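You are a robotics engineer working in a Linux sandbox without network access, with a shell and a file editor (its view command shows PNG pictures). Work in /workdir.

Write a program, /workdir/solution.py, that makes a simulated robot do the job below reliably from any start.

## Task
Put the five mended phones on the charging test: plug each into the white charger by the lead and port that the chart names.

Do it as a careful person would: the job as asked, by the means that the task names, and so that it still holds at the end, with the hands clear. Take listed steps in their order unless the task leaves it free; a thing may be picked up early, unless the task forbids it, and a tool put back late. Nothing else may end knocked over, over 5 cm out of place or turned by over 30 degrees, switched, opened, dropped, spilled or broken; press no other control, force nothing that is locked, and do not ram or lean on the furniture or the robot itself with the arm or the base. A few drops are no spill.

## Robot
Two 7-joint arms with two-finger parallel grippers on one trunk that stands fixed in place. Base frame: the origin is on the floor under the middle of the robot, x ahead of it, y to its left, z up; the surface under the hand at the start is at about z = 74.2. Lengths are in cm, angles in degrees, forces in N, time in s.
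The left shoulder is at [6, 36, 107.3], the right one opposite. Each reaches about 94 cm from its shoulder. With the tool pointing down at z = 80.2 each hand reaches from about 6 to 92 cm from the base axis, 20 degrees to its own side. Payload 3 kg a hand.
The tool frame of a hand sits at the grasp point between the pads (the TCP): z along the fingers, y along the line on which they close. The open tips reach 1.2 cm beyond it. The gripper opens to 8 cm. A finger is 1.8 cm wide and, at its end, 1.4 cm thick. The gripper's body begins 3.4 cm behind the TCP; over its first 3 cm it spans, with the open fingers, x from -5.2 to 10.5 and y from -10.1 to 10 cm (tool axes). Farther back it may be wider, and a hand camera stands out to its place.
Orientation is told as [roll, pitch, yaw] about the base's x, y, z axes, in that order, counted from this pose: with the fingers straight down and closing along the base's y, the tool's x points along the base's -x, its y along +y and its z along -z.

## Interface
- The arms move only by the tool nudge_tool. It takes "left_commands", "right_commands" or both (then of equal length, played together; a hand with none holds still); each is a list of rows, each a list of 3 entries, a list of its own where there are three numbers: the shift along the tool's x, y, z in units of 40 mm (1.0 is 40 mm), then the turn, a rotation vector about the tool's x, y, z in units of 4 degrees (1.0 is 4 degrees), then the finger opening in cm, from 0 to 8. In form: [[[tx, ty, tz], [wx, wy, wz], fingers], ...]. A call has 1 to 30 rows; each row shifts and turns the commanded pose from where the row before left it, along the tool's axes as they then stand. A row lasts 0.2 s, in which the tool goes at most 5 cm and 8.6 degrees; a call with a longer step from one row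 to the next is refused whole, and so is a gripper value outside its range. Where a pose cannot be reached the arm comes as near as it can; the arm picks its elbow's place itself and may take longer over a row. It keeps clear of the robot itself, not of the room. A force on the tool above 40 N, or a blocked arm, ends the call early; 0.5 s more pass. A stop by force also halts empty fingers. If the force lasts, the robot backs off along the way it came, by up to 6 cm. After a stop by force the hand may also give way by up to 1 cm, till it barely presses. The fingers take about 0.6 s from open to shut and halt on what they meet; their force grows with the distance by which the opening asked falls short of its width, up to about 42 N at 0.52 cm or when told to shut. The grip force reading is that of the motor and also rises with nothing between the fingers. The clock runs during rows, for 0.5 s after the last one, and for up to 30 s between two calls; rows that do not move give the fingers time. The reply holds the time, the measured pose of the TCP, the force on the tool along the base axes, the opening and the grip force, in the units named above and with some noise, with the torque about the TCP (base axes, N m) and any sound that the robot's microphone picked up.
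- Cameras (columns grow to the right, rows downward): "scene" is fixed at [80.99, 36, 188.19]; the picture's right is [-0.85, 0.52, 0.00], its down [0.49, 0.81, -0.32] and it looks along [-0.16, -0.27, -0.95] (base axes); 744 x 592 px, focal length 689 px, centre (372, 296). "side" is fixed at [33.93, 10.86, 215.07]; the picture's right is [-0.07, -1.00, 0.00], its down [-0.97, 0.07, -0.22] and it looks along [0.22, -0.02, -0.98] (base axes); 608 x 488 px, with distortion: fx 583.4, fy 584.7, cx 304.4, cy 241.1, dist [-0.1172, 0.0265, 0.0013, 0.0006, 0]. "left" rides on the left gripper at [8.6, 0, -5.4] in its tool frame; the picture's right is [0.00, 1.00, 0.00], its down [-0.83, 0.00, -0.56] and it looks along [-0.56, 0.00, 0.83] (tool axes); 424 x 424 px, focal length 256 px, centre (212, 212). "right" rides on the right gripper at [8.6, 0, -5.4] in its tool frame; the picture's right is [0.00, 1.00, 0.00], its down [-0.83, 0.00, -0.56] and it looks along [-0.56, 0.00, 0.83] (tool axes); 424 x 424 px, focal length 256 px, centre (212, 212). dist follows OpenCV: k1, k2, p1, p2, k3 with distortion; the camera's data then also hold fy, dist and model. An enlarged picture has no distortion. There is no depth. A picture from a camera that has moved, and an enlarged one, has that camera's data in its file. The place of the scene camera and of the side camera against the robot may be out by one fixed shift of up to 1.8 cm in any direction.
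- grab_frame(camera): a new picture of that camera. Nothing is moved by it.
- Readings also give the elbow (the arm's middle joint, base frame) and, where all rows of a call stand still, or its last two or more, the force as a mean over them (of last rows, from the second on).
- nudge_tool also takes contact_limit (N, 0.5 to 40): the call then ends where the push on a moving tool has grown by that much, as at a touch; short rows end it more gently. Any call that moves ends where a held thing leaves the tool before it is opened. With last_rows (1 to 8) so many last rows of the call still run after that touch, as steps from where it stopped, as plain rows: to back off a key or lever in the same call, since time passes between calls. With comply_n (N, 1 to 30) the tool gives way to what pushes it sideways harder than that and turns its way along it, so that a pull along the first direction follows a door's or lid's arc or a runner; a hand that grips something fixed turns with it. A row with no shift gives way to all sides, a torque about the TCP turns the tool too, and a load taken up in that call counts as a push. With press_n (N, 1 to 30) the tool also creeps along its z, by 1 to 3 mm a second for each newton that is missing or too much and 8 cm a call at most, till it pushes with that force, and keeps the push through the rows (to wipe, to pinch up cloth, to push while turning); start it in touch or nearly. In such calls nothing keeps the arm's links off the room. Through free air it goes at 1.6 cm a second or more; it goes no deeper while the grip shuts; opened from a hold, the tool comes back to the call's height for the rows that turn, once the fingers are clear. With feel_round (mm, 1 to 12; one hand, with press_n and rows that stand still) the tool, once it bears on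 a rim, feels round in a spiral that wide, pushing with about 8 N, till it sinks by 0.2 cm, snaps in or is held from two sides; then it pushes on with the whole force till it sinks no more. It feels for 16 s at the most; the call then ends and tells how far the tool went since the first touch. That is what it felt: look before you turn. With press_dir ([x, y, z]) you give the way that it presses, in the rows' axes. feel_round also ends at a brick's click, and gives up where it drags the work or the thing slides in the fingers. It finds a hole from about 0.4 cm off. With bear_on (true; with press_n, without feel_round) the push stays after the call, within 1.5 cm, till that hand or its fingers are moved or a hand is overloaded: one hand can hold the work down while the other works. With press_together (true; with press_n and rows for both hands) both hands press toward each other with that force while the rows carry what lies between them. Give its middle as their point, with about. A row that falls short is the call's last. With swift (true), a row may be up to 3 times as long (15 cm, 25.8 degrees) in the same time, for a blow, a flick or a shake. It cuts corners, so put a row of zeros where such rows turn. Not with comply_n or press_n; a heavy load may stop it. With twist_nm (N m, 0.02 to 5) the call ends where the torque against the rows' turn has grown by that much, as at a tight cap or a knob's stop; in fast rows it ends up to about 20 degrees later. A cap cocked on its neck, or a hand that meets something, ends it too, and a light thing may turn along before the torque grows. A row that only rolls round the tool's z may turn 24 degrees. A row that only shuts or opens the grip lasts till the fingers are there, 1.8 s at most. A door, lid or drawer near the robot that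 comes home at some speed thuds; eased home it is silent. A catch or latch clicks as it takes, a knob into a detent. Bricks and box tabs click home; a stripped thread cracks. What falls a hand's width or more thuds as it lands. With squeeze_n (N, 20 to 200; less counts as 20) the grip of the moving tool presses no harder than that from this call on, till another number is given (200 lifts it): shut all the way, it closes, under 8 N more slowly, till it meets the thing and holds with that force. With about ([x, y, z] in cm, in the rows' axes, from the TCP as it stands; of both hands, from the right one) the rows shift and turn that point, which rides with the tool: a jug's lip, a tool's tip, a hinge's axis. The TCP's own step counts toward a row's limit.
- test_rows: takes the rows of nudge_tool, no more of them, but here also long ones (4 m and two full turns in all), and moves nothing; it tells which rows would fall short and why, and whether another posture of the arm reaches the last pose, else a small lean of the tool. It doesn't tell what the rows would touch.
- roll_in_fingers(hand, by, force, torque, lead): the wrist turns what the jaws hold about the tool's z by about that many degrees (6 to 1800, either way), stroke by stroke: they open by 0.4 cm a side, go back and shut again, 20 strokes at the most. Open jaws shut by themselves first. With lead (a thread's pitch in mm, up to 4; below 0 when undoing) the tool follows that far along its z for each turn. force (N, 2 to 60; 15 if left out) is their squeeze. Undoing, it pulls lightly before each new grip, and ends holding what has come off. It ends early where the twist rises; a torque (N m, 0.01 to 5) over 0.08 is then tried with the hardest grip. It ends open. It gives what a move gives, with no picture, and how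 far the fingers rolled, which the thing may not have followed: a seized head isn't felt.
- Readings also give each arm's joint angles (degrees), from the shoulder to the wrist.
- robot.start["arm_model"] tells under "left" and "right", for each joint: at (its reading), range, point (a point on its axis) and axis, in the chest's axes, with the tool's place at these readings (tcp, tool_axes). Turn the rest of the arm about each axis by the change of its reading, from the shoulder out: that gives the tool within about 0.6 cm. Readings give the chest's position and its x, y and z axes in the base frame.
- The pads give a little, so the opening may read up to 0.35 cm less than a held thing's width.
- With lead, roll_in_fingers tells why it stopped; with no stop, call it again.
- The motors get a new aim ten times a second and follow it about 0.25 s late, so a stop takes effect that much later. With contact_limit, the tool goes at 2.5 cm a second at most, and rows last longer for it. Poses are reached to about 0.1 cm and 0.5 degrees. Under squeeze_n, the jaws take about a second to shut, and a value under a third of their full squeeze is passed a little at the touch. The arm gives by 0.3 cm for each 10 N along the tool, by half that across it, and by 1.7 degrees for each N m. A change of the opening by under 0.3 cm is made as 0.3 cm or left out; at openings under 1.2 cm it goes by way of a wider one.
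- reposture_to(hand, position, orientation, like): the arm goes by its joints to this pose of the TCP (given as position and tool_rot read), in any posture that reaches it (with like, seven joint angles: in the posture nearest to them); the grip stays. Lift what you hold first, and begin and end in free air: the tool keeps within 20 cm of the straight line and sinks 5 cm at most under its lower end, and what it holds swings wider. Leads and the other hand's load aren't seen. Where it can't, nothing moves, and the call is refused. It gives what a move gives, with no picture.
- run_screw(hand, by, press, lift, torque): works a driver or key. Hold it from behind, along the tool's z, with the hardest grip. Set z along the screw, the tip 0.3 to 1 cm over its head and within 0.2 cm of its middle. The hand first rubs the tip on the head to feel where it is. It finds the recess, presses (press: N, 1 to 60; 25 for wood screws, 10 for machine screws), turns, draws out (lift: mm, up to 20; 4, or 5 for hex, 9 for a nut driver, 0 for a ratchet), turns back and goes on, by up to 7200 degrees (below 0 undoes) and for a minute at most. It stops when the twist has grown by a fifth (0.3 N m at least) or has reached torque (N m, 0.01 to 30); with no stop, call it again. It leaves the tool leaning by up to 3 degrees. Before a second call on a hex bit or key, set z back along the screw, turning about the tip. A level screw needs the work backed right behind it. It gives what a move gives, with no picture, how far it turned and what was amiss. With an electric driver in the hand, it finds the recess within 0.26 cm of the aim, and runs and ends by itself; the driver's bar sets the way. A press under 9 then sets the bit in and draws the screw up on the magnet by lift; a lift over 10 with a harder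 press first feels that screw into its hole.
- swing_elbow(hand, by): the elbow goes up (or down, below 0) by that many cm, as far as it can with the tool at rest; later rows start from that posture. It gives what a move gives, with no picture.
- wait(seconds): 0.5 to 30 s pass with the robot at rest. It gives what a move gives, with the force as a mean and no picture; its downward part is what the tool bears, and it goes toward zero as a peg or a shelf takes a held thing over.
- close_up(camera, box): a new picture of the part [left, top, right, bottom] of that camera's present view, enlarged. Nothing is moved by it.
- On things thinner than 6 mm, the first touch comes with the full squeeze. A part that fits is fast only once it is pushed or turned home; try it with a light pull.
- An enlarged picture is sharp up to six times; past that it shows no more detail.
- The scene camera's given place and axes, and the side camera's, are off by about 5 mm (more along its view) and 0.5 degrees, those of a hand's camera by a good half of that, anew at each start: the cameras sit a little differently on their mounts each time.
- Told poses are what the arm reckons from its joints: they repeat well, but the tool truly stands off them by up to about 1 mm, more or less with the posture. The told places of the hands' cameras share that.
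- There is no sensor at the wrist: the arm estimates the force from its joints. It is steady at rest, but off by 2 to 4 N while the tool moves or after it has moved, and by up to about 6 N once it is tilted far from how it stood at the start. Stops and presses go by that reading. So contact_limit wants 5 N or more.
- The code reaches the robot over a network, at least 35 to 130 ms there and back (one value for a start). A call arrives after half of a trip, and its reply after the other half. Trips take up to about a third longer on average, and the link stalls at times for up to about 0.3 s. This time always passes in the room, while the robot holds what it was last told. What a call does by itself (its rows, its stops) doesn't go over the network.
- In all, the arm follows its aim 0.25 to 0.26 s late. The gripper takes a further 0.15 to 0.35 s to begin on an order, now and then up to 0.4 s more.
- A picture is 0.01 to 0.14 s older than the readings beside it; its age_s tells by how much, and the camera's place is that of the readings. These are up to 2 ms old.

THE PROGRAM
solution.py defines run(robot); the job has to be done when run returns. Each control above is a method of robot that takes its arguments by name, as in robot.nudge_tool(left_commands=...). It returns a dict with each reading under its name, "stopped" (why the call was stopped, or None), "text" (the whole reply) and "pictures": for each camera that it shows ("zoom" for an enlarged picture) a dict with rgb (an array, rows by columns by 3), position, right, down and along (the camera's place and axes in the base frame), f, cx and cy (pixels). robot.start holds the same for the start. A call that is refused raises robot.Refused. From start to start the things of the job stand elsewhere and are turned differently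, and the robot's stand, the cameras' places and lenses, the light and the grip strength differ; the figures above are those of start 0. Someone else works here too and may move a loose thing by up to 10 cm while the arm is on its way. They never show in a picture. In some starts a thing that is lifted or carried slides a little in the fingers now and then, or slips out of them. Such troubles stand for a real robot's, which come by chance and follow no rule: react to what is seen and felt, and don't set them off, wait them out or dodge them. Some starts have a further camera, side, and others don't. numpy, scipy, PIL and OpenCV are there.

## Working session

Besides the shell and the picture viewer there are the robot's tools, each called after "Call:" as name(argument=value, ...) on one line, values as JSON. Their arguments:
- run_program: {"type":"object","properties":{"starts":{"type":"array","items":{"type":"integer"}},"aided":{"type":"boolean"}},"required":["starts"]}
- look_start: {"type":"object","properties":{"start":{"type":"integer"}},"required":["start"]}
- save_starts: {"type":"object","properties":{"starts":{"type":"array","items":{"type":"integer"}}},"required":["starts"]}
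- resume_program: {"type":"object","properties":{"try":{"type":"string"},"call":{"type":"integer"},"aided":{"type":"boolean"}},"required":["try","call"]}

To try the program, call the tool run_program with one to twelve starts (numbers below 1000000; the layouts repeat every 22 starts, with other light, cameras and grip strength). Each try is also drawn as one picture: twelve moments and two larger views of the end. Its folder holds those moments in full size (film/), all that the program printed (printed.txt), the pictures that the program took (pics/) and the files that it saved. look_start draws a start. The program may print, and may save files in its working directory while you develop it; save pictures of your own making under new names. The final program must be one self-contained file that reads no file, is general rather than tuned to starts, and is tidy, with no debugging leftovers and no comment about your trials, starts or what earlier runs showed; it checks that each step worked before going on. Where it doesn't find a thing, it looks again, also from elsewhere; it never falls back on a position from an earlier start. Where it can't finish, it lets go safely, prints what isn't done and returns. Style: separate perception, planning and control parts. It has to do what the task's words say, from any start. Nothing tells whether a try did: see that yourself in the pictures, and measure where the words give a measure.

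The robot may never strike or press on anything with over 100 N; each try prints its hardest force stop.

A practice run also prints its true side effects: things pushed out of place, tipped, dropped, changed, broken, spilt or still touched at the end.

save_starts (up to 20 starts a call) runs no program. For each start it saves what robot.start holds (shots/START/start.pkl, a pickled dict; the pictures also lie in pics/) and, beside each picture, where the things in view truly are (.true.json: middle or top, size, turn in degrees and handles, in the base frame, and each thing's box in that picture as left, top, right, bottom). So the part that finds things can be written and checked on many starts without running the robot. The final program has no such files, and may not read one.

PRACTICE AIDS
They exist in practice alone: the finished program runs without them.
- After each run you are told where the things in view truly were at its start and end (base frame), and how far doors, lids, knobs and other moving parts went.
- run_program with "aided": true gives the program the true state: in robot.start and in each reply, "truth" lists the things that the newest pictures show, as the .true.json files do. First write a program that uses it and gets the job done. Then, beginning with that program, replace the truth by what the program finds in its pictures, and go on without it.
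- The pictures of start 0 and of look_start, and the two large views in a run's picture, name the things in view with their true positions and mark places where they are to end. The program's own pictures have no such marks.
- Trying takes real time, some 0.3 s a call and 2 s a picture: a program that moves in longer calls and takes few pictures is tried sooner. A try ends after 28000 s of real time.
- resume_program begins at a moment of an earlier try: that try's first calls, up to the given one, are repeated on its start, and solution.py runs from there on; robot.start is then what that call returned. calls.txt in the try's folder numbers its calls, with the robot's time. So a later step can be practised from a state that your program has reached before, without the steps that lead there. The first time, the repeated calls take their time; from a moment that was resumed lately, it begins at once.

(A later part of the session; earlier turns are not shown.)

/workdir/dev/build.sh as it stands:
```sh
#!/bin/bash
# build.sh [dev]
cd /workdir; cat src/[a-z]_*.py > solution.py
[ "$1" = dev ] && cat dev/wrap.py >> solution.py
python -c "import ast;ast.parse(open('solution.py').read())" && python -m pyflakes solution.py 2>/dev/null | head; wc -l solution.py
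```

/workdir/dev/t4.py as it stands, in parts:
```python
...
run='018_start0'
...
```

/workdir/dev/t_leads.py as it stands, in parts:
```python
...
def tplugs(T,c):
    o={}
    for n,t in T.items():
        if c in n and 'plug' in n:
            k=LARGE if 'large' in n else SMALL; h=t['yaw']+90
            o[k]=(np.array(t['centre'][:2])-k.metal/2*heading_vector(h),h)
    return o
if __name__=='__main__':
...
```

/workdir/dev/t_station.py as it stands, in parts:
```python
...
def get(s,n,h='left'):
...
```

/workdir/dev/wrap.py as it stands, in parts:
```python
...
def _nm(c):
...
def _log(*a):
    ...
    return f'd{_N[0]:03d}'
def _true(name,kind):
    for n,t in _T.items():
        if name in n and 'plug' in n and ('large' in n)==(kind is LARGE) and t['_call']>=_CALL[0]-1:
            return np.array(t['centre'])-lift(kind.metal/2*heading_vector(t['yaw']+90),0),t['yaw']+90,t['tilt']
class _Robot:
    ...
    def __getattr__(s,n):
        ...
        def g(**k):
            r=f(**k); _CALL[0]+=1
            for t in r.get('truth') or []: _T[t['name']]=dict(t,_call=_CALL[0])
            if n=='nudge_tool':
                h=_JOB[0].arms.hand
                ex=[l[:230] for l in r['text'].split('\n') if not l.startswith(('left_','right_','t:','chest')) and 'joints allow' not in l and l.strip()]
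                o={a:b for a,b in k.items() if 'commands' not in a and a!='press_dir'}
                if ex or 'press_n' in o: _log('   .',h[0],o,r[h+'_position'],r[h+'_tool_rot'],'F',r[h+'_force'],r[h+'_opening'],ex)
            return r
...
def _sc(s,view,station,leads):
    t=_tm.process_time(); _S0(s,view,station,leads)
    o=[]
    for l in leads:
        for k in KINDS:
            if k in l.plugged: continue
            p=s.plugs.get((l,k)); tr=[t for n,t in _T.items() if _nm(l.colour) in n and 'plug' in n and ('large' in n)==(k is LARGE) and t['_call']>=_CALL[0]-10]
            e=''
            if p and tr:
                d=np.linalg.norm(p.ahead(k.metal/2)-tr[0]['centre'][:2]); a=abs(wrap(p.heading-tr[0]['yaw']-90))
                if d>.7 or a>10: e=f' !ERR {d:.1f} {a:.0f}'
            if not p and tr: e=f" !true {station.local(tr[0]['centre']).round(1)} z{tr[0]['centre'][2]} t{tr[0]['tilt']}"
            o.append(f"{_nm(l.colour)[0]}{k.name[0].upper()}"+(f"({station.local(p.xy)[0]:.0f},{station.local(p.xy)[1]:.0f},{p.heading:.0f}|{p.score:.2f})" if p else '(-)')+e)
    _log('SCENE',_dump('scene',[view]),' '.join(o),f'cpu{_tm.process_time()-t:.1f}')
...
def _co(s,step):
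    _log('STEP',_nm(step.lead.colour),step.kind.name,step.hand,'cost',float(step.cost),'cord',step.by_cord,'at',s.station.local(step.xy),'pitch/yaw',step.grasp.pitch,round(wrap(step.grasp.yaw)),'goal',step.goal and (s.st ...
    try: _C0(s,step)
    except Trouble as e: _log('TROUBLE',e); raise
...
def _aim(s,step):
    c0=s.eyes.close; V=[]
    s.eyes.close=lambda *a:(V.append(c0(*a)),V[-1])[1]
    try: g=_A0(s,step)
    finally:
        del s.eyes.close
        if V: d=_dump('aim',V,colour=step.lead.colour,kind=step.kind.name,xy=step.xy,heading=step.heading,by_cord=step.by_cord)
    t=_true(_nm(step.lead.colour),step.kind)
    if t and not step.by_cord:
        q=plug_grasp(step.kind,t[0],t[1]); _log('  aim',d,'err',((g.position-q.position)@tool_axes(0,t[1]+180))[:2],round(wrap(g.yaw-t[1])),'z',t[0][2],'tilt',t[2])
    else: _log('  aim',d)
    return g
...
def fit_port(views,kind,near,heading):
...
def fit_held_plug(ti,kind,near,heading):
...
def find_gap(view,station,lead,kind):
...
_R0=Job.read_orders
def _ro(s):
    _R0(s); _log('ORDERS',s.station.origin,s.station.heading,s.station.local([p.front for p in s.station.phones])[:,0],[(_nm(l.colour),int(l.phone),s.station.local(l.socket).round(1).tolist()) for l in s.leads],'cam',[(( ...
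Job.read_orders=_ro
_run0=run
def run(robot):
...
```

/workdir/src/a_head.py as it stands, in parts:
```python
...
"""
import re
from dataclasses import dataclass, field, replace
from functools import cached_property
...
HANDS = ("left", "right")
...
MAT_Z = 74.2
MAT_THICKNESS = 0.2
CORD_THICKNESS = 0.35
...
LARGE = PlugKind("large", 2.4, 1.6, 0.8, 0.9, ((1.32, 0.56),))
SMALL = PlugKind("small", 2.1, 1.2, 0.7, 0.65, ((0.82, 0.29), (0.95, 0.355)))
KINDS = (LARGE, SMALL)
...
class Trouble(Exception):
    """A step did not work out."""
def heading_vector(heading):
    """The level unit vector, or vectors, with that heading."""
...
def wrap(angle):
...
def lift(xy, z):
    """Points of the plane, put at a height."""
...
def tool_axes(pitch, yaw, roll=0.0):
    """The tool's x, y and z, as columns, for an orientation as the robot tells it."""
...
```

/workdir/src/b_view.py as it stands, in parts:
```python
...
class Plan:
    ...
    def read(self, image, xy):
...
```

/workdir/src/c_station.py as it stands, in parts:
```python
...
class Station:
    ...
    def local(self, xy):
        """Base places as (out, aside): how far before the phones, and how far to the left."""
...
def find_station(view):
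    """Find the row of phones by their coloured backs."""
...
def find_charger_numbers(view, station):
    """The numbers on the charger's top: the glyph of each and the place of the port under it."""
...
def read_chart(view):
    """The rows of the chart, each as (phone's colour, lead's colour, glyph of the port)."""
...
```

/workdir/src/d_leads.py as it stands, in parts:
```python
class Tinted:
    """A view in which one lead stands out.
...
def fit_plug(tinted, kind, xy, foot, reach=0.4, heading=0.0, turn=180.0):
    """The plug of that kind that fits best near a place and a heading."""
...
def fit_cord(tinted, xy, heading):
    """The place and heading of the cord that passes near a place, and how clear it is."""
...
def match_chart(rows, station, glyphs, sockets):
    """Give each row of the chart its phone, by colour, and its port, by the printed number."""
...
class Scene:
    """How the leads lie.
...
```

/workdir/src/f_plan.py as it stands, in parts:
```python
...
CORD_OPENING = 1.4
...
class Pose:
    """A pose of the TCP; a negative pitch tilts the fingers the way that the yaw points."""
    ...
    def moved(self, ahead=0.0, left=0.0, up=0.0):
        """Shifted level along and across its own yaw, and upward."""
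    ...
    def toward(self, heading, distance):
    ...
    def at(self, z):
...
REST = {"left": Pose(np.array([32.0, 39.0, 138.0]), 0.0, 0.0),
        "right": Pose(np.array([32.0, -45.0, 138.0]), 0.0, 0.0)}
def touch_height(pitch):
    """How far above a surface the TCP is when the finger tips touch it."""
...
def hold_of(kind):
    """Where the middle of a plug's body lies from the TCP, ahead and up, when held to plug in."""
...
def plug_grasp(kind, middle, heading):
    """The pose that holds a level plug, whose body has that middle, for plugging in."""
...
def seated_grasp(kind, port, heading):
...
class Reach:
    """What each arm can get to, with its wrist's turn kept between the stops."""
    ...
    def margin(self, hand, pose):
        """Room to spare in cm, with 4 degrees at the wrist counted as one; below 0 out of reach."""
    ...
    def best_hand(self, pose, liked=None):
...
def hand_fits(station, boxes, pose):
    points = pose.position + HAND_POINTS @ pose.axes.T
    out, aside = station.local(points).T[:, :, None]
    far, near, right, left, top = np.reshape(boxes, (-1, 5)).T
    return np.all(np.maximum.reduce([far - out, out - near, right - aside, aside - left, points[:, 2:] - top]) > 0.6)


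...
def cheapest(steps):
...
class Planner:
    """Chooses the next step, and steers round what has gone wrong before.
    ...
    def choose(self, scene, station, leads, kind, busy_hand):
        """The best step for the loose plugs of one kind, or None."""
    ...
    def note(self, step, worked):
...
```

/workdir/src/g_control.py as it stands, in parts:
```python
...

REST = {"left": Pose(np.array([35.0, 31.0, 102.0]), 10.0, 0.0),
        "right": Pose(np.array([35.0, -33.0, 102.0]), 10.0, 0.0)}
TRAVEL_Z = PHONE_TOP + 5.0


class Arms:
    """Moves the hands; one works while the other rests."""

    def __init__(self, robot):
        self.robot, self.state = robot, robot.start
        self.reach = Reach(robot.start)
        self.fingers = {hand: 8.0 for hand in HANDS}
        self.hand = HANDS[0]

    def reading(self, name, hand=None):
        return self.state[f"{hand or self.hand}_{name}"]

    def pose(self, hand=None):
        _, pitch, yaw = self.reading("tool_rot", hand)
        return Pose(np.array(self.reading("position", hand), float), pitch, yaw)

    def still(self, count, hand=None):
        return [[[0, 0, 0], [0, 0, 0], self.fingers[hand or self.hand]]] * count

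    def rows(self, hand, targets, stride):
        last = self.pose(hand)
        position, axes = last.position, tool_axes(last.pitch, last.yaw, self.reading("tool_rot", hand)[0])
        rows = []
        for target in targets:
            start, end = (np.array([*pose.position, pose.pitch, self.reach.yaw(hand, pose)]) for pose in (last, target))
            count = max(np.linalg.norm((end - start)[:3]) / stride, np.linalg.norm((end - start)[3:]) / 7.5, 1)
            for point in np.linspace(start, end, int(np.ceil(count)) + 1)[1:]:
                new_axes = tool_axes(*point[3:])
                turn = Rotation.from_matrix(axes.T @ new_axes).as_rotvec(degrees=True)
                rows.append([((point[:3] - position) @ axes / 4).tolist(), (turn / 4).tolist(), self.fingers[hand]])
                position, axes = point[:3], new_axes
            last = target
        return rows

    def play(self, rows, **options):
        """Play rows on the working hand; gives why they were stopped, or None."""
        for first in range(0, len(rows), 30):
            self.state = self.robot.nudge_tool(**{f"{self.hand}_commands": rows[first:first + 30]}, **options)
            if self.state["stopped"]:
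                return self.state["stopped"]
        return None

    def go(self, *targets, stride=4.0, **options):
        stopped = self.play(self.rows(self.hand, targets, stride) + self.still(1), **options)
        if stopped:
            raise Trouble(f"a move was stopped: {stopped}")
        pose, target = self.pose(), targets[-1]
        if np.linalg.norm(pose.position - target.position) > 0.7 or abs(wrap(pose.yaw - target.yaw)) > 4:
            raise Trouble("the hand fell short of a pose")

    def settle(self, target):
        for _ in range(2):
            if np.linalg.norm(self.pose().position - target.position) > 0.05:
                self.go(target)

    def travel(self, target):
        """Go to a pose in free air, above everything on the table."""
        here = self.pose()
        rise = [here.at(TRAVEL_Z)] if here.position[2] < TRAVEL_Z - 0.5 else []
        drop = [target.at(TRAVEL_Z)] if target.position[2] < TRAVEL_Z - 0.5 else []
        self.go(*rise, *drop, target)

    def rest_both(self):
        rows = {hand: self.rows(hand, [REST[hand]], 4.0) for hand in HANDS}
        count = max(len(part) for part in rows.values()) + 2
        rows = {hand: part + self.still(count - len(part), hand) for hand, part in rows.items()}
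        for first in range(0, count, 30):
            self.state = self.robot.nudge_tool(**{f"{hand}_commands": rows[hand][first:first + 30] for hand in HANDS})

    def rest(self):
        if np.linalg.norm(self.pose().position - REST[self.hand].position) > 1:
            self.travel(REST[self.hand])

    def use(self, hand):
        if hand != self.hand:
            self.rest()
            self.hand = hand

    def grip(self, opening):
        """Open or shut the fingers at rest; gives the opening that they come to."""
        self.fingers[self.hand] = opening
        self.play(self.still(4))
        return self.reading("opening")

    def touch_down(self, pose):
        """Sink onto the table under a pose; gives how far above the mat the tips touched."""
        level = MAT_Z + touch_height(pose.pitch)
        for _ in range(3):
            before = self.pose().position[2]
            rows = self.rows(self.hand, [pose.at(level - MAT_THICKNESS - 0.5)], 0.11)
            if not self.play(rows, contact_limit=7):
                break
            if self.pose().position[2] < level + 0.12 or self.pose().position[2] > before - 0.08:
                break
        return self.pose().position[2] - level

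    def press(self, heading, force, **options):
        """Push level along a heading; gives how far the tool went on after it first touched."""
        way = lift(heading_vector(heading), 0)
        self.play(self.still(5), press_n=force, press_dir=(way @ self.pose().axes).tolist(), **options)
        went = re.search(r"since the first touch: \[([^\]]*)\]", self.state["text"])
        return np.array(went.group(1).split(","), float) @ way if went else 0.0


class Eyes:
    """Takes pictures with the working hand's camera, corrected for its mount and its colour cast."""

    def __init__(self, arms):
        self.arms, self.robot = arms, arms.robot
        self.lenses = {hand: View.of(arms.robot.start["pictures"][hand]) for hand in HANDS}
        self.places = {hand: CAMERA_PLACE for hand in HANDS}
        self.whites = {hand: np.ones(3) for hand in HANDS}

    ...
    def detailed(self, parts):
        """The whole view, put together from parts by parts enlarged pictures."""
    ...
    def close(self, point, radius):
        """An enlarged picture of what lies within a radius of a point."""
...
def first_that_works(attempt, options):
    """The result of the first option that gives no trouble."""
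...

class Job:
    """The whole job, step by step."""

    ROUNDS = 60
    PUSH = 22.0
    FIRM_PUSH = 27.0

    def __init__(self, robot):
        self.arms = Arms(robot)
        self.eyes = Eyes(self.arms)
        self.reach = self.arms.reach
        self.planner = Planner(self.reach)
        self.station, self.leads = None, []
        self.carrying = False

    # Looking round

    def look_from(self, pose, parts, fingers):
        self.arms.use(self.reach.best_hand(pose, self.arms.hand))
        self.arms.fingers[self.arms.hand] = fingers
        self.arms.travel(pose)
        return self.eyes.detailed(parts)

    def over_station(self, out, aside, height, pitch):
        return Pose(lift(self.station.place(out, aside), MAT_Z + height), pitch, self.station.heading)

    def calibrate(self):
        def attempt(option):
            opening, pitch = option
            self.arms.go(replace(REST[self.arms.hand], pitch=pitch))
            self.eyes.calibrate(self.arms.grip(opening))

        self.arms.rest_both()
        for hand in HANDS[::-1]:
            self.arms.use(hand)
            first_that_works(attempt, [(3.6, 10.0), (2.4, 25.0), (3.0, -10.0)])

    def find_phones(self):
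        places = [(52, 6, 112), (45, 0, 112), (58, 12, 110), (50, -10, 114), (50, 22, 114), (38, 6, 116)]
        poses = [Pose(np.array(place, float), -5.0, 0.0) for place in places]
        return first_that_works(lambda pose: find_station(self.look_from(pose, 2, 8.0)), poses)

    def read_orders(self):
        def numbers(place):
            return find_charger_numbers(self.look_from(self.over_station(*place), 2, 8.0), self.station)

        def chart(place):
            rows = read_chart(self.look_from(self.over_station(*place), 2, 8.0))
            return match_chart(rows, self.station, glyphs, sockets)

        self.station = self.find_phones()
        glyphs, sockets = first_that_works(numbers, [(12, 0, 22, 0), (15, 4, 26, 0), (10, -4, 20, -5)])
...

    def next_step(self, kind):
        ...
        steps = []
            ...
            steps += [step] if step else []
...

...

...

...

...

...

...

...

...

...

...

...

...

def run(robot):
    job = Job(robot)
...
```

View /workdir/v/t.png

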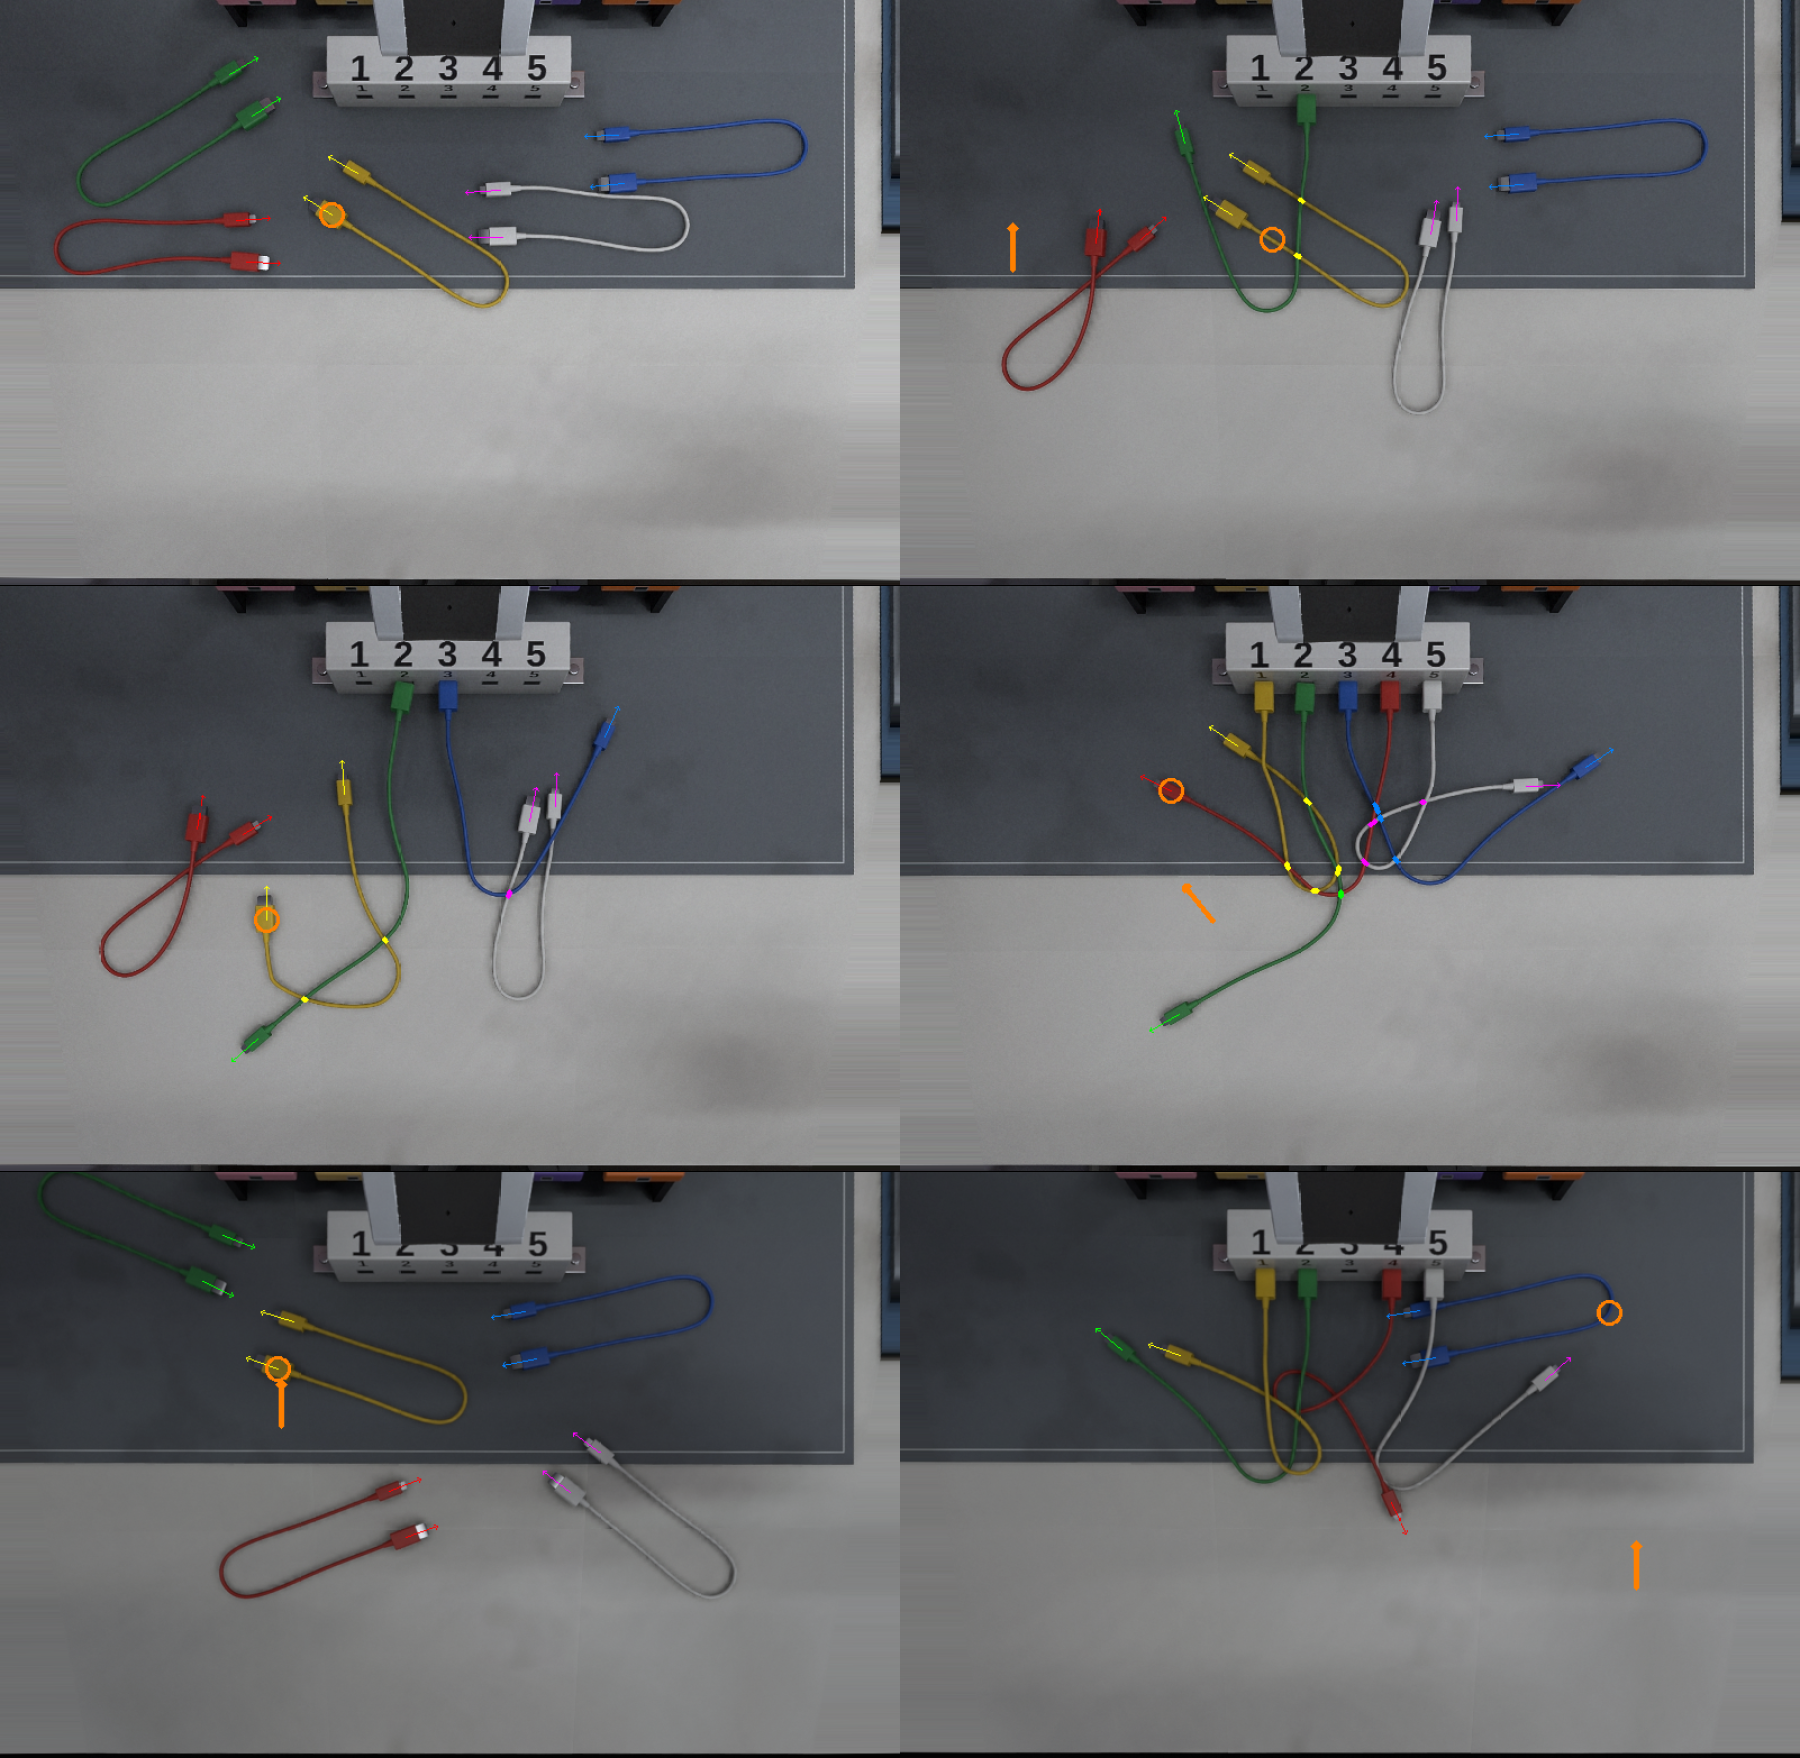

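```bash
cd /workdir; python - <<'EOF'
def sub(path,old,new,count=1):
    s=open(path).read(); assert old in s,(path,old); open(path,'w').write(s.replace(old,new,count))
sub('src/f_plan.py','''    return np.all(np.maximum.reduce([far - out, out - near, right - aside, aside - left, points[:, 2:] - top]) > 0.6)''','''    beside = np.maximum.reduce([far - out, out - near, right - aside, aside - left]) > 0.6
    return np.all(beside | (points[:, 2:] > top + 0.35))''')
s=open('src/g_control.py').read()
i=s.index('class Job:')
head=s[:i]
head=head.replace('''REST = {"left": Pose(np.array([35.0, 31.0, 102.0]), 10.0, 0.0),
        "right": Pose(np.array([35.0, -33.0, 102.0]), 10.0, 0.0)}
''','')
head=head.replace('''    def rest_both(self):
        rows = {hand: self.rows(hand, [REST[hand]], 4.0) for hand in HANDS}
        count = max(len(part) for part in rows.values()) + 2
        rows = {hand: part + self.still(count - len(part), hand) for hand, part in rows.items()}
        for first in range(0, count, 30):
            self.state = self.robot.nudge_tool(**{f"{hand}_commands": rows[hand][first:first + 30] for hand in HANDS})

''','')
j=head.index('class Arms:'); k=head.index('class Eyes:')
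arms='''class Arms:
    """Moves the hands; one works while the other rests."""

    def __init__(self, robot):
        self.robot, self.state = robot, robot.start
        self.reach = Reach(robot.start)
        self.fingers = {hand: 8.0 for hand in HANDS}
        self.hand = HANDS[0]

    def reading(self, name):
        return self.state[f"{self.hand}_{name}"]

    def pose(self):
        _, pitch, yaw = self.reading("tool_rot")
        return Pose(np.array(self.reading("position"), float), pitch, yaw)

    def still(self, count):
        return [[[0, 0, 0], [0, 0, 0], self.fingers[self.hand]]] * count

    def rows(self, targets, stride):
        """Rows that lead from the present pose through the targets, a stride at a time."""
        last = self.pose()
        position, axes = last.position, tool_axes(last.pitch, last.yaw, self.reading("tool_rot")[0])
        rows = []
        for target in targets:
            start, end = (np.array([*pose.position, pose.pitch, self.reach.yaw(self.hand, pose)])
                          for pose in (last, target))
            count = max(np.linalg.norm((end - start)[:3]) / stride, np.linalg.norm((end - start)[3:]) / 7.5, 1)
            for point in np.linspace(start, end, int(np.ceil(count)) + 1)[1:]:
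                new_axes = tool_axes(*point[3:])
                shift = (point[:3] - position) @ axes
                turn = Rotation.from_matrix(axes.T @ new_axes).as_rotvec(degrees=True)
                rows.append([(shift / 4).tolist(), (turn / 4).tolist(), self.fingers[self.hand]])
                position, axes = point[:3], new_axes
            last = target
        return rows

    def play(self, rows, **options):
        """Play rows on the working hand; gives why they were stopped, or None."""
        for first in range(0, len(rows), 30):
            self.state = self.robot.nudge_tool(**{f"{self.hand}_commands": rows[first:first + 30]}, **options)
            if self.state["stopped"]:
                return self.state["stopped"]
        return None

    def go(self, *targets, stride=4.0, **options):
        stopped = self.play(self.rows(targets, stride) + self.still(1), **options)
        if stopped:
            raise Trouble(f"a move was stopped: {stopped}")
        pose, target = self.pose(), targets[-1]
        if np.linalg.norm(pose.position - target.position) > 0.7 or abs(wrap(pose.yaw - target.yaw)) > 4:
            raise Trouble("the hand fell short of a pose")

    def settle(self, target):
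        for _ in range(2):
            if np.linalg.norm(self.pose().position - target.position) > 0.05:
                self.go(target)

    def travel(self, target):
        """Go to a pose in free air, above everything on the table."""
        here = self.pose()
        rise = [here.at(TRAVEL_Z)] if here.position[2] < TRAVEL_Z - 0.5 else []
        drop = [target.at(TRAVEL_Z)] if target.position[2] < TRAVEL_Z - 0.5 else []
        self.go(*rise, *drop, target)

    def rest(self):
        if np.linalg.norm(self.pose().position - REST[self.hand].position) > 1:
            self.travel(REST[self.hand])

    def use(self, hand):
        if hand != self.hand:
            self.rest()
            self.hand = hand

    def grip(self, opening):
        """Open or shut the fingers at rest; gives the opening that they come to."""
        self.fingers[self.hand] = opening
        self.play(self.still(4))
        return self.reading("opening")

    def touch_down(self, pose):
        """Sink onto the table under a pose; gives how far above the mat the tips touched."""
        level = MAT_Z + touch_height(pose.pitch)
        for _ in range(3):
            before = self.pose().position[2]
            if not self.play(self.rows([pose.at(level - MAT_THICKNESS - 0.5)], 0.11), contact_limit=7):
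                break
            if not level + 0.12 < self.pose().position[2] < before - 0.08:
                break
        return self.pose().position[2] - level

    def press(self, heading, force, search):
        """Push level along a heading, feeling round for a way in; gives whether something snapped."""
        way = lift(heading_vector(heading), 0) @ self.pose().axes
        self.play(self.still(5), press_n=force, press_dir=way.tolist(), feel_round=search)
        return "heard: snap" in self.state["text"]


'''
head=head[:j]+arms+head[k:]
job='''class Job:
    """The whole job, step by step."""

    ROUNDS = 60
    PUSH = 25.0
    SNAG = 9.0
    LOOSE = 0.2

    def __init__(self, robot):
        self.arms = Arms(robot)
        self.eyes = Eyes(self.arms)
        self.reach = self.arms.reach
        self.planner = Planner(self.reach)
        self.station, self.leads = None, []
        self.taken_from = None

    # Looking round

    def look_from(self, pose, parts, fingers):
        self.arms.use(self.reach.best_hand(pose, self.arms.hand))
        self.arms.fingers[self.arms.hand] = fingers
        self.arms.travel(pose)
        return self.eyes.detailed(parts)

    def over_station(self, out, aside, height, pitch):
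        return Pose(lift(self.station.place(out, aside), MAT_Z + height), pitch, self.station.heading)

    def calibrate(self, hand):
        def attempt(option):
            opening, pitch = option
            self.arms.travel(Pose(REST[hand].position * (1.1, 0.8, 0), pitch, 0.0).at(MAT_Z + 28))
            self.eyes.calibrate(self.arms.grip(opening))

        self.arms.use(hand)
        first_that_works(attempt, [(3.6, 10.0), (2.4, 25.0), (3.0, -10.0)])

    def find_phones(self):
        places = [(52, 6, 112), (45, 0, 112), (58, 12, 110), (50, -10, 114), (50, 22, 114), (38, 6, 116)]
        poses = [Pose(np.array(place, float), -5.0, 0.0) for place in places]
        return first_that_works(lambda pose: find_station(self.look_from(pose, 2, 8.0)), poses)

    def read_orders(self):
        def attempt(places):
            near, far = (self.over_station(*place) for place in places)
            glyphs, sockets = find_charger_numbers(self.look_from(near, 2, 8.0), self.station)
            return match_chart(read_chart(self.look_from(far, 2, 8.0)), self.station, glyphs, sockets)

        charger = [(12, 0, 22, 0), (15, 4, 26, 0), (10, -4, 20, -5)]
        chart = [(15, 0, 30, -35), (13, 6, 30, -38), (13, -6, 30, -38), (20, 0, 34, -32)]
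        return first_that_works(attempt, zip(charger * 4, chart * 3))

    def next_step(self, kind):
        """Look the table over, from elsewhere too while a plug is missing, and choose a step."""
        options = []
        for out, aside in ((19.5, 0), (21, 17), (21, -17), (33, 0)):
            view = self.look_from(self.over_station(out, aside, 37, 22), 3, 0.0)
            scene = Scene(view, self.station, self.leads)
            step = self.planner.choose(scene, self.station, self.leads, kind, self.arms.hand)
            missing = sum(kind not in lead.plugged and (lead, kind) not in scene.plugs for lead in self.leads)
            if step and not missing:
                return step
            options.append(step and replace(step, cost=step.cost + 30 * missing))
        return cheapest(options)

    # Taking and laying down

    def aim(self, step):
        """Look closely at what is to be grasped, and give the pose that grasps it."""
        hovers = [replace(step.grasp.moved(2, up=10), pitch=0.0), step.grasp.moved(up=10)]
        self.arms.travel(next((pose for pose in hovers if self.reach.margin(step.hand, pose) > 1), hovers[-1]))
        tinted = Tinted(self.eyes.close(lift(step.xy, MAT_Z + 0.4), 4.5), step.lead.colour)
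        if step.by_cord:
            xy, heading, score = fit_cord(tinted, step.xy, step.heading)
        else:
            plug = fit_plug(tinted, step.kind, step.xy, MAT_Z, 0.8, step.heading, 12)
            xy, heading, score = plug.xy, plug.heading, plug.score
        if score < 0.4:
            raise Trouble("the lead is not where it was seen")
        return step.grip.pose(xy, heading)

    def take(self, step):
        arms = self.arms
        arms.use(step.hand)
        arms.fingers[step.hand] = CORD_OPENING if step.by_cord else step.kind.width + 0.8
        grasp = self.aim(step)
        arms.go(grasp.at(TRAVEL_Z - 1), grasp.moved(up=3))
        arms.go(grasp.moved(up=0.9), stride=0.7, contact_limit=10)
        if arms.touch_down(grasp) > 0.22:
            raise Trouble("something lies under the fingers")
        arms.go(arms.pose().moved(up=0.02 if step.by_cord else 0.08))
        arms.grip(0.0)
        self.check_hold(step)
        self.taken_from = arms.pose()

    def check_hold(self, step):
        width = CORD_THICKNESS if step.by_cord else step.kind.width
        if not width - 0.3 < self.arms.reading("opening") < width + 0.07:
            raise Trouble(f"the fingers hold {self.arms.reading('opening')} cm, not {width} cm")

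    def carry(self, step, target):
        """Lift what is held to the height of a pose and take it there, minding for snags."""
        here = self.arms.pose()
        from_under_rack = np.clip(8 - self.station.local(here.position)[0], 0, 4)
        raised = here.toward(self.station.heading, -from_under_rack).at(target.position[2])
        self.arms.go(raised, target, stride=0.9, contact_limit=self.SNAG)
        self.check_hold(step)

    def lay_down(self, pose):
        self.arms.play(self.arms.rows([pose.moved(up=0.6)], 0.5) + self.arms.still(1), contact_limit=self.SNAG)
        self.arms.play(self.arms.rows([pose.moved(up=0.12)], 0.12) + self.arms.still(1), contact_limit=self.SNAG)
        self.release(0.8)

    def release(self, room):
        self.taken_from = None
        self.arms.grip(max(self.arms.reading("opening") + room, CORD_OPENING))
        self.arms.go(self.arms.pose().moved(up=3), stride=1.0)

    def shift(self, step):
        """Lay a plug elsewhere; one that hangs from its cord lands first and is drawn straight."""
        above = step.goal.toward(step.goal.yaw - step.grip.turn, min(step.by_cord, 8))
        self.carry(step, above.moved(up=6.5 + min(step.by_cord, 3)))
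        self.lay_down(step.goal)

    # Plugging in

    def measure(self, step, port):
        """See the port and the held plug; gives the port and the pose that seats the plug."""
        arms, kind, heading = self.arms, step.kind, self.station.heading
        stage = seated_grasp(kind, port, heading).moved(-9.0 if kind is LARGE else -5.0)
        inward = -1 if self.station.local(port)[1] > 0 else 1
        sides = [stage.moved(2, 6.5 * inward, 4), stage.moved(2, 3.5 * inward, 7), stage.moved(0, -6 * inward, 4)]

        def attempt(side):
            self.carry(step, side)
            beside = self.eyes.close(port, 3.0)
            arms.go(stage.moved(up=3), stage, stride=1.0)
            self.check_hold(step)
            found, score = fit_port([self.eyes.close(port, 2.2), beside], kind, port, heading)
            if score < 0.4:
                raise Trouble("the port does not show")
            return found

        port = first_that_works(attempt, sides)
        pose, (ahead, up) = arms.pose(), hold_of(kind)
        usual = pose.moved(ahead, up=up).position
        tinted = Tinted(self.eyes.close(usual, 1.9), step.lead.colour)
        middle, nose_up, score = fit_held_plug(tinted, kind, usual, pose.yaw)
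        if score < 0.1 or abs(nose_up) > 16:
            raise Trouble("the plug sits badly in the fingers")
        level = Pose(port, pose.pitch + nose_up, heading).moved(-kind.length / 2)
        return port, replace(level, position=level.position - level.axes @ pose.axes.T @ (middle - pose.position))

    def seat(self, kind, seated, search):
        """Push the plug on till it goes no farther; gives how far short it is, or None if not in."""
        heading, snapped, short = self.station.heading, False, np.inf
        for width in (search, 2, 2):
            snapped |= self.arms.press(heading, self.PUSH, width)
            before, short = short, (seated.position - self.arms.pose().position)[:2] @ heading_vector(heading)
            if before - short < 0.12 or (not snapped and short > kind.metal - 0.15):
                break
        return short if short < (0.4 if snapped else 0.2) and (snapped or short > -0.3) else None

    def plug_in(self, step):
        arms, kind = self.arms, step.kind
        port = step.lead.port(kind, self.station)
        for search in (4, 6, 6):
            port, seated = self.measure(step, port)
            before = seated.moved(-kind.metal - 0.55)
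            arms.go(arms.pose().moved(up=1.5), before.moved(-0.4, up=1.5), before.moved(-0.4), before, stride=1.0)
            arms.settle(before)
            short = self.seat(kind, seated, search)
            self.check_hold(step)
            if short is not None:
                step.lead.plugged[kind] = port + lift(heading_vector(seated.yaw), 0) * max(-short - 0.4, 0)
                self.release(0.72)
                return
            arms.go(arms.pose().moved(-1.0), before.moved(-1.0), before.moved(-3, up=2), stride=0.5)
        raise Trouble("the plug does not go in")

    def push_home(self, lead, plug):
        """Grasp a plug that stands out of its port and push it the rest of the way."""
        arms, kind = self.arms, plug.kind
        grasp = plug_grasp(kind, lift(plug.xy, lead.plugged[kind][2]), self.station.heading)
        arms.use(self.reach.best_hand(grasp, arms.hand))
        arms.fingers[arms.hand] = kind.width + 0.65
        arms.travel(grasp.moved(up=3))
        arms.go(grasp, stride=0.4, contact_limit=8)
        if abs(arms.grip(0.0) - kind.width) < 0.3:
            arms.press(self.station.heading, self.PUSH, 2)
        self.release(0.72)

    def inspect(self, lead, kind):
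        """The plug at a port and how far it stands out, seen from the side; or None."""
        port, heading = lead.plugged[kind], self.station.heading
        middle = port - lift(heading_vector(heading), 0) * kind.length / 2
        hand = self.reach.best_hand(seated_grasp(kind, port, heading), self.arms.hand)
        side = -1 if hand == "left" else 1
        self.arms.use(hand)
        self.arms.fingers[hand] = 4.0
        for turn, pitch, ahead in ((90, -5, 2), (60, -15, 2), (30, -15, 1), (0, -15, 0), (0, -15, -3)):
            pose = Pose(middle, pitch, heading + side * turn).moved(ahead, up=11)
            if self.reach.margin(hand, pose) > 1:
                self.arms.travel(pose)
                seen = find_gap(self.eyes.close(middle, 5.0), self.station, lead, kind)
                if seen:
                    return seen
        return None

    def check_plugs(self, kind):
        """Look at each plug of a kind in its port; gives whether all were found fully home."""
        sound = True
        leads = [lead for lead in self.leads if kind in lead.plugged]
        for lead in sorted(leads, key=lambda lead: -self.station.local(lead.plugged[kind])[1]):
            seen = self.inspect(lead, kind)
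            if seen is None:
                del lead.plugged[kind]
            elif seen[1] > self.LOOSE:
                self.push_home(lead, seen[0])
            sound &= seen is not None and seen[1] <= self.LOOSE
        return sound

    # The order of the work

    def carry_out(self, step):
        try:
            self.take(step)
            if step.goal:
                self.shift(step)
            else:
                self.plug_in(step)
        except Trouble:
            self.planner.note(step, worked=False)
            raise
        self.planner.note(step, worked=True)

    def let_go(self):
        """Put whatever is still held back where it was taken from, and lift the hand."""
        arms, place = self.arms, self.taken_from
        if place and arms.reading("opening") > 0.05:
            height = max(arms.pose().position[2], MAT_Z + 8)
            if not arms.play(arms.rows([arms.pose().at(height), place.at(height)], 0.9), contact_limit=20):
                arms.play(arms.rows([place.moved(up=0.3)], 0.4) + arms.still(1), contact_limit=self.SNAG)
        if place or arms.pose().position[2] < TRAVEL_Z - 1:
            self.taken_from = None
            arms.grip(max(arms.reading("opening") + 0.7, CORD_OPENING))
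            arms.play(arms.rows([arms.pose().at(TRAVEL_Z)], 1.0))

    def loose_ends(self):
        return [(lead, kind) for kind in KINDS for lead in self.leads if kind not in lead.plugged]

    def work(self):
        """Gives whether all ten plugs were seen to be home at the end."""
        for hand in HANDS:
            self.calibrate(hand)
        self.station = self.find_phones()
        self.leads = self.read_orders()
        charger_checked, idle = False, 0
        for _ in range(self.ROUNDS):
            loose = self.loose_ends()
            try:
                if not loose:
                    if self.check_plugs(SMALL) and self.check_plugs(LARGE):
                        return True
                    continue
                step = self.next_step(loose[0][1])
                idle = 0 if step else idle + 1
                if step and step.kind is SMALL and not step.goal and not charger_checked:
                    charger_checked = True
                    if not self.check_plugs(LARGE):
                        continue
                if step:
                    self.carry_out(step)
                elif idle == 2:
                    break
            except Trouble as trouble:
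                print(f"Trying again: {trouble}")
                self.let_go()
        return False


'''
open('src/g_control.py','w').write(head+job+s[s.index('def run(robot)'):])
sub('src/a_head.py','import re\n','')
w=open('dev/wrap.py').read()
w=w.replace("'pitch/yaw',step.grasp.pitch,round(wrap(step.grasp.yaw))","'pitch/turn/head',step.grip.pitch,step.grip.turn,round(wrap(step.heading))").replace("round(wrap(step.goal.yaw))","round(wrap(step.goal.yaw-step.grip.turn))")
w=w.replace("q=plug_grasp(step.kind,t[0],t[1]);","t=(t[0],t[1],t[2]); q=step.grip.pose(t[0][:2],t[1]);")
w=w.replace("""    _R0(s); _log('ORDERS'""","""    s.leads=_R0(s); _log('ORDERS'""").replace(""".tolist() for h in HANDS])
Job.read_orders""",""".tolist() for h in HANDS]); return s.leads
Job.read_orders""")
w=w.replace("""and 'joints allow' not in l and l.strip()]""","""and 'joints allow' not in l and l.strip() and not l.startswith('stops so far')]
                ex=[l.replace('the commanded pose is now the measured one','').replace("the commanded pose now lies on the row's line, as far along as the tool got",'').replace('the force on the tool changed by as much as was asked','contact').replace('it sank and bears again, or is held from two sides','sank').replace('tool went since the first touch','went') for l in ex]
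                if k.get('contact_limit')==7 and len(ex)==1 and 'contact' in ex[0]: ex=[]""")
w=w.replace("""            return np.array(t['centre'])-lift(kind.metal/2*heading_vector(t['yaw']+90),0),t['yaw']+90,t['tilt']""","""            h=t['yaw']+90
            if near is not None and abs(wrap(h-near))>100: h+=180
            return np.array(t['centre'])-lift(kind.metal/2*heading_vector(h),0),h,t['tilt']""").replace("def _true(name,kind):","def _true(name,kind,near=0):").replace("t=_true(_nm(step.lead.colour),step.kind)","t=_true(_nm(step.lead.colour),step.kind,step.heading)")
w=w.replace("a=abs(wrap(p.heading-tr[0]['yaw']-90))","a=abs(wrap(2*(p.heading-tr[0]['yaw']-90)))/2")
w=w.replace("""_run0=run""","""_S1=Job.seat
def _se(s,kind,seated,search):
    r=_S1(s,kind,seated,search); _log('  seat',r if r is None else float(r),'off',s.arms.pose().position-seated.position); return r
Job.seat=_se
_L0=Job.let_go
_TR=[0]
def _lg(s):
    _L0(s); _TR[0]+=1
    if _TR[0]==9: _log('DEV ABORT'); raise Trouble('dev abort')
Job.let_go=_lg
_PH=Job.push_home
def _ph(s,lead,plug): _log('PUSH_HOME',_nm(lead.colour),plug.kind.name); _PH(s,lead,plug)
Job.push_home=_ph
Job.ROUNDS=36
_run0=run""")
open('dev/wrap.py','w').write(w)
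EOF
dev/build.sh dev; cat > dev/t7.py <<'EOF'
exec(open('/workdir/dev/t4.py').read().split('ims.append(np.hstack')[0])
EOF
python dev/t7.py | head -9; cat dev/t_station.py; python dev/t_station.py | tail -30
```

```text
1740 solution.py
[1.0646552 1.0046948 0.9302326]
[np.complex64(0.24-0.08j), np.complex64(0.29+0.27j), np.complex64(-0.52-0.07j), np.complex64(-0.12-0.4j), np.complex64(0.55+0.23j)]
026_left [np.complex64(0.24-0.08j), np.complex64(0.29+0.26j), np.complex64(-0.49-0.07j), np.complex64(-0.12-0.39j), np.complex64(0.54+0.22j)]
[[ 0.09  0.92  0.56 -0.21 -0.05]
 [ 0.3  -0.17  0.05  0.98 -0.14]
 [-0.18  0.32  0.05 -0.15 -0.07]
 [ 0.06 -0.02  0.41 -0.22  0.97]
 [ 0.43  0.45  0.97  0.06  0.45]]
032_left [np.complex64(0.24-0.09j), np.complex64(0.29+0.26j), np.complex64(-0.49-0.08j), np.complex64(-0.13-0.39j), np.complex64(0.54+0.22j)]
from lib import *
def wb(v): v.rgb=(v.rgb/white_of(v.rgb)).astype(np.float32); return v
def fix(v,place):
    R=v.axes.T@CAMERA_AXES; v.position=v.position+R@(place-CAMERA_PLACE); return v
def get(s,n,h='left'):
    v,d=load(f'/workdir/runs/017_start{s}/fing_{h}_4.5.pkl'); place=find_camera_place(v,4.5)
    v,d=load(f'/workdir/runs/017_start{s}/{n}.pkl'); return fix(wb(v),place),d
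if __name__=='__main__':
 for s in S17:
    print(s,[((find_camera_place(load(f'/workdir/runs/017_start{s}/fing_{h}_{f}.pkl')[0],f)-CAMERA_PLACE)@CAMERA_AXES.T).round(2) for h in HANDS for f in(2.4,4.5)])
    v,d=get(s,'station')
    try:
        st=find_station(v); print('  ',st.origin.round(2),round(st.heading,1),np.round([p.front for p in st.phones],1).tolist())
        v,d=get(s,'charger'); gl,ports=find_charger_numbers(v,st); print('  ',ports[:,:2].round(2).tolist())
        v,d=get(s,'chart'); rows=read_chart(v)
        M=np.array([[r[2]@g for g in gl] for r in rows]); print('  ',M.argmax(1)+1,M.max(1).round(2),np.sort(M,1)[:,-2].round(2))
        C=np.array([[abs(chroma(r[0])-chroma(p.colour)) for p in st.phones] for r in rows]); print('  ',C.argmin(1),C.min(1).round(2),np.sort(C,1)[:,1].round(2),[(round(abs(chroma(r[1])),2),int(np.degrees(np.angle(chroma(r[1]))))) for r in rows])
    except Trouble as e: print('  TROUBLE',e)
27 [array([ 0.04, -0.24, -0.54]), array([ 0.04, -0.24, -0.54]), array([0.09, 0.33, 0.4 ]), array([0.08, 0.33, 0.38])]
   [80.66  8.83] 0.2 [[80.6, 24.0], [80.6, 16.3], [80.7, 8.8], [80.7, 1.2], [80.7, -6.2]]
   [[75.45, 16.32], [75.45, 12.68], [75.45, 9.05], [75.44, 5.42], [75.44, 1.78]]
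   [2 4 1 5 3] [0.94 0.99 0.98 0.98 0.98] [ 0.53 -0.02  0.41  0.44  0.49]
   [0 1 2 3 4] [0.01 0.02 0.02 0.01 0.01] [0.33 0.27 0.49 0.48 0.26] [(np.float32(0.42), 130), (np.float32(0.62), 1), (np.float32(0.63), 48), (np.float32(0.01), -142), (np.float32(0.57), -138)]
30 [array([-0.22,  0.06,  0.28]), array([-0.22,  0.06,  0.28]), array([ 0.  , -0.3 ,  0.32]), array([ 0.  , -0.32,  0.28])]
   [76.18 13.95] 0.1 [[76.2, 29.1], [76.1, 21.5], [76.2, 14.0], [76.2, 6.4], [76.2, -1.3]]
   [[70.57, 21.41], [70.58, 17.77], [70.6, 14.13], [70.61, 10.49], [70.63, 6.85]]
   [2 4 1 5 3] [0.97 0.99 0.99 0.98 0.96] [0.53 0.05 0.41 0.42 0.57]
   [0 1 2 3 4] [0.02 0.03 0.02 0.01 0.02] [0.34 0.28 0.47 0.48 0.24] [(np.float32(0.42), 132), (np.float32(0.6), 1), (np.float32(0.62), 49), (np.float32(0.03), -137), (np.float32(0.57), -137)]
34 [array([-0.01, -0.12, -0.1 ]), array([ 0.  , -0.13, -0.12]), array([-0.09,  0.16,  0.24]), array([-0.09,  0.15,  0.24])]
   [71.27 -1.14] 0.1 [[71.2, 14.1], [71.2, 6.5], [71.3, -1.2], [71.2, -8.8], [71.3, -16.3]]
   [[65.63, 6.24], [65.63, 2.59], [65.63, -1.06], [65.64, -4.71], [65.64, -8.36]]
   [2 4 1 5 3] [0.97 0.96 0.95 0.88 0.96] [0.55 0.01 0.31 0.44 0.49]
   [0 1 2 3 4] [0.02 0.02 0.02 0.01 0.02] [0.34 0.27 0.47 0.48 0.24] [(np.float32(0.42), 132), (np.float32(0.61), 1), (np.float32(0.61), 49), (np.float32(0.04), -142), (np.float32(0.57), -137)]
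39 [array([0.09, 0.11, 0.22]), array([0.09, 0.12, 0.24]), array([ 0.32, -0.08, -0.44]), array([ 0.32, -0.08, -0.44])]
   [81.11 13.99] -0.1 [[81.1, 29.2], [81.1, 21.5], [81.2, 14.0], [81.1, 6.4], [81.1, -1.2]]
   [[75.75, 21.45], [75.78, 17.81], [75.8, 14.17], [75.82, 10.52], [75.84, 6.88]]
   [2 4 1 5 1] [0.99 0.97 0.98 0.93 0.18] [0.52 0.08 0.32 0.37 0.17]
   [0 1 2 3 4] [0.01 0.01 0.02 0.   0.01] [0.35 0.27 0.48 0.49 0.25] [(np.float32(0.43), 130), (np.float32(0.63), 2), (np.float32(0.63), 48), (np.float32(0.02), -142), (np.float32(0.57), -137)]
41 [array([ 0.2 , -0.04,  0.28]), array([ 0.2 , -0.04,  0.28]), array([ 0.03,  0.22, -0.18]), array([ 0.03,  0.22, -0.18])]
   [75.66 -0.99] -0.0 [[75.7, 14.1], [75.7, 6.6], [75.7, -1.0], [75.7, -8.6], [75.7, -16.0]]
   [[70.49, 6.35], [70.49, 2.7], [70.49, -0.94], [70.5, -4.59], [70.5, -8.23]]
   [2 4 1 5 3] [0.98 0.95 0.99 0.98 0.96] [0.56 0.08 0.3  0.4  0.55]
   [0 1 2 3 4] [0.02 0.03 0.03 0.02 0.04] [0.35 0.28 0.47 0.48 0.24] [(np.float32(0.42), 131), (np.float32(0.6), 1), (np.float32(0.61), 49), (np.float32(0.03), -144), (np.float32(0.56), -137)]
42 [array([-0.19, -0.02,  0.02]), array([-0.19, -0.02,  0.02]), array([-0.06, -0.05,  0.04]), array([-0.06, -0.05,  0.06])]
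   [75.69  8.7 ] 0.1 [[75.7, 23.8], [75.6, 16.3], [75.7, 8.8], [75.7, 1.1], [75.7, -6.4]]
   [[70.48, 16.14], [70.49, 12.49], [70.5, 8.84], [70.52, 5.2], [70.53, 1.55]]
   [2 4 1 5 3] [0.99 0.98 0.98 0.98 0.98] [0.56 0.05 0.31 0.43 0.47]
   [0 1 2 3 4] [0.01 0.01 0.02 0.01 0.03] [0.35 0.27 0.48 0.48 0.24] [(np.float32(0.42), 130), (np.float32(0.61), 1), (np.float32(0.62), 49), (np.float32(0.03), -139), (np.float32(0.56), -137)]
```

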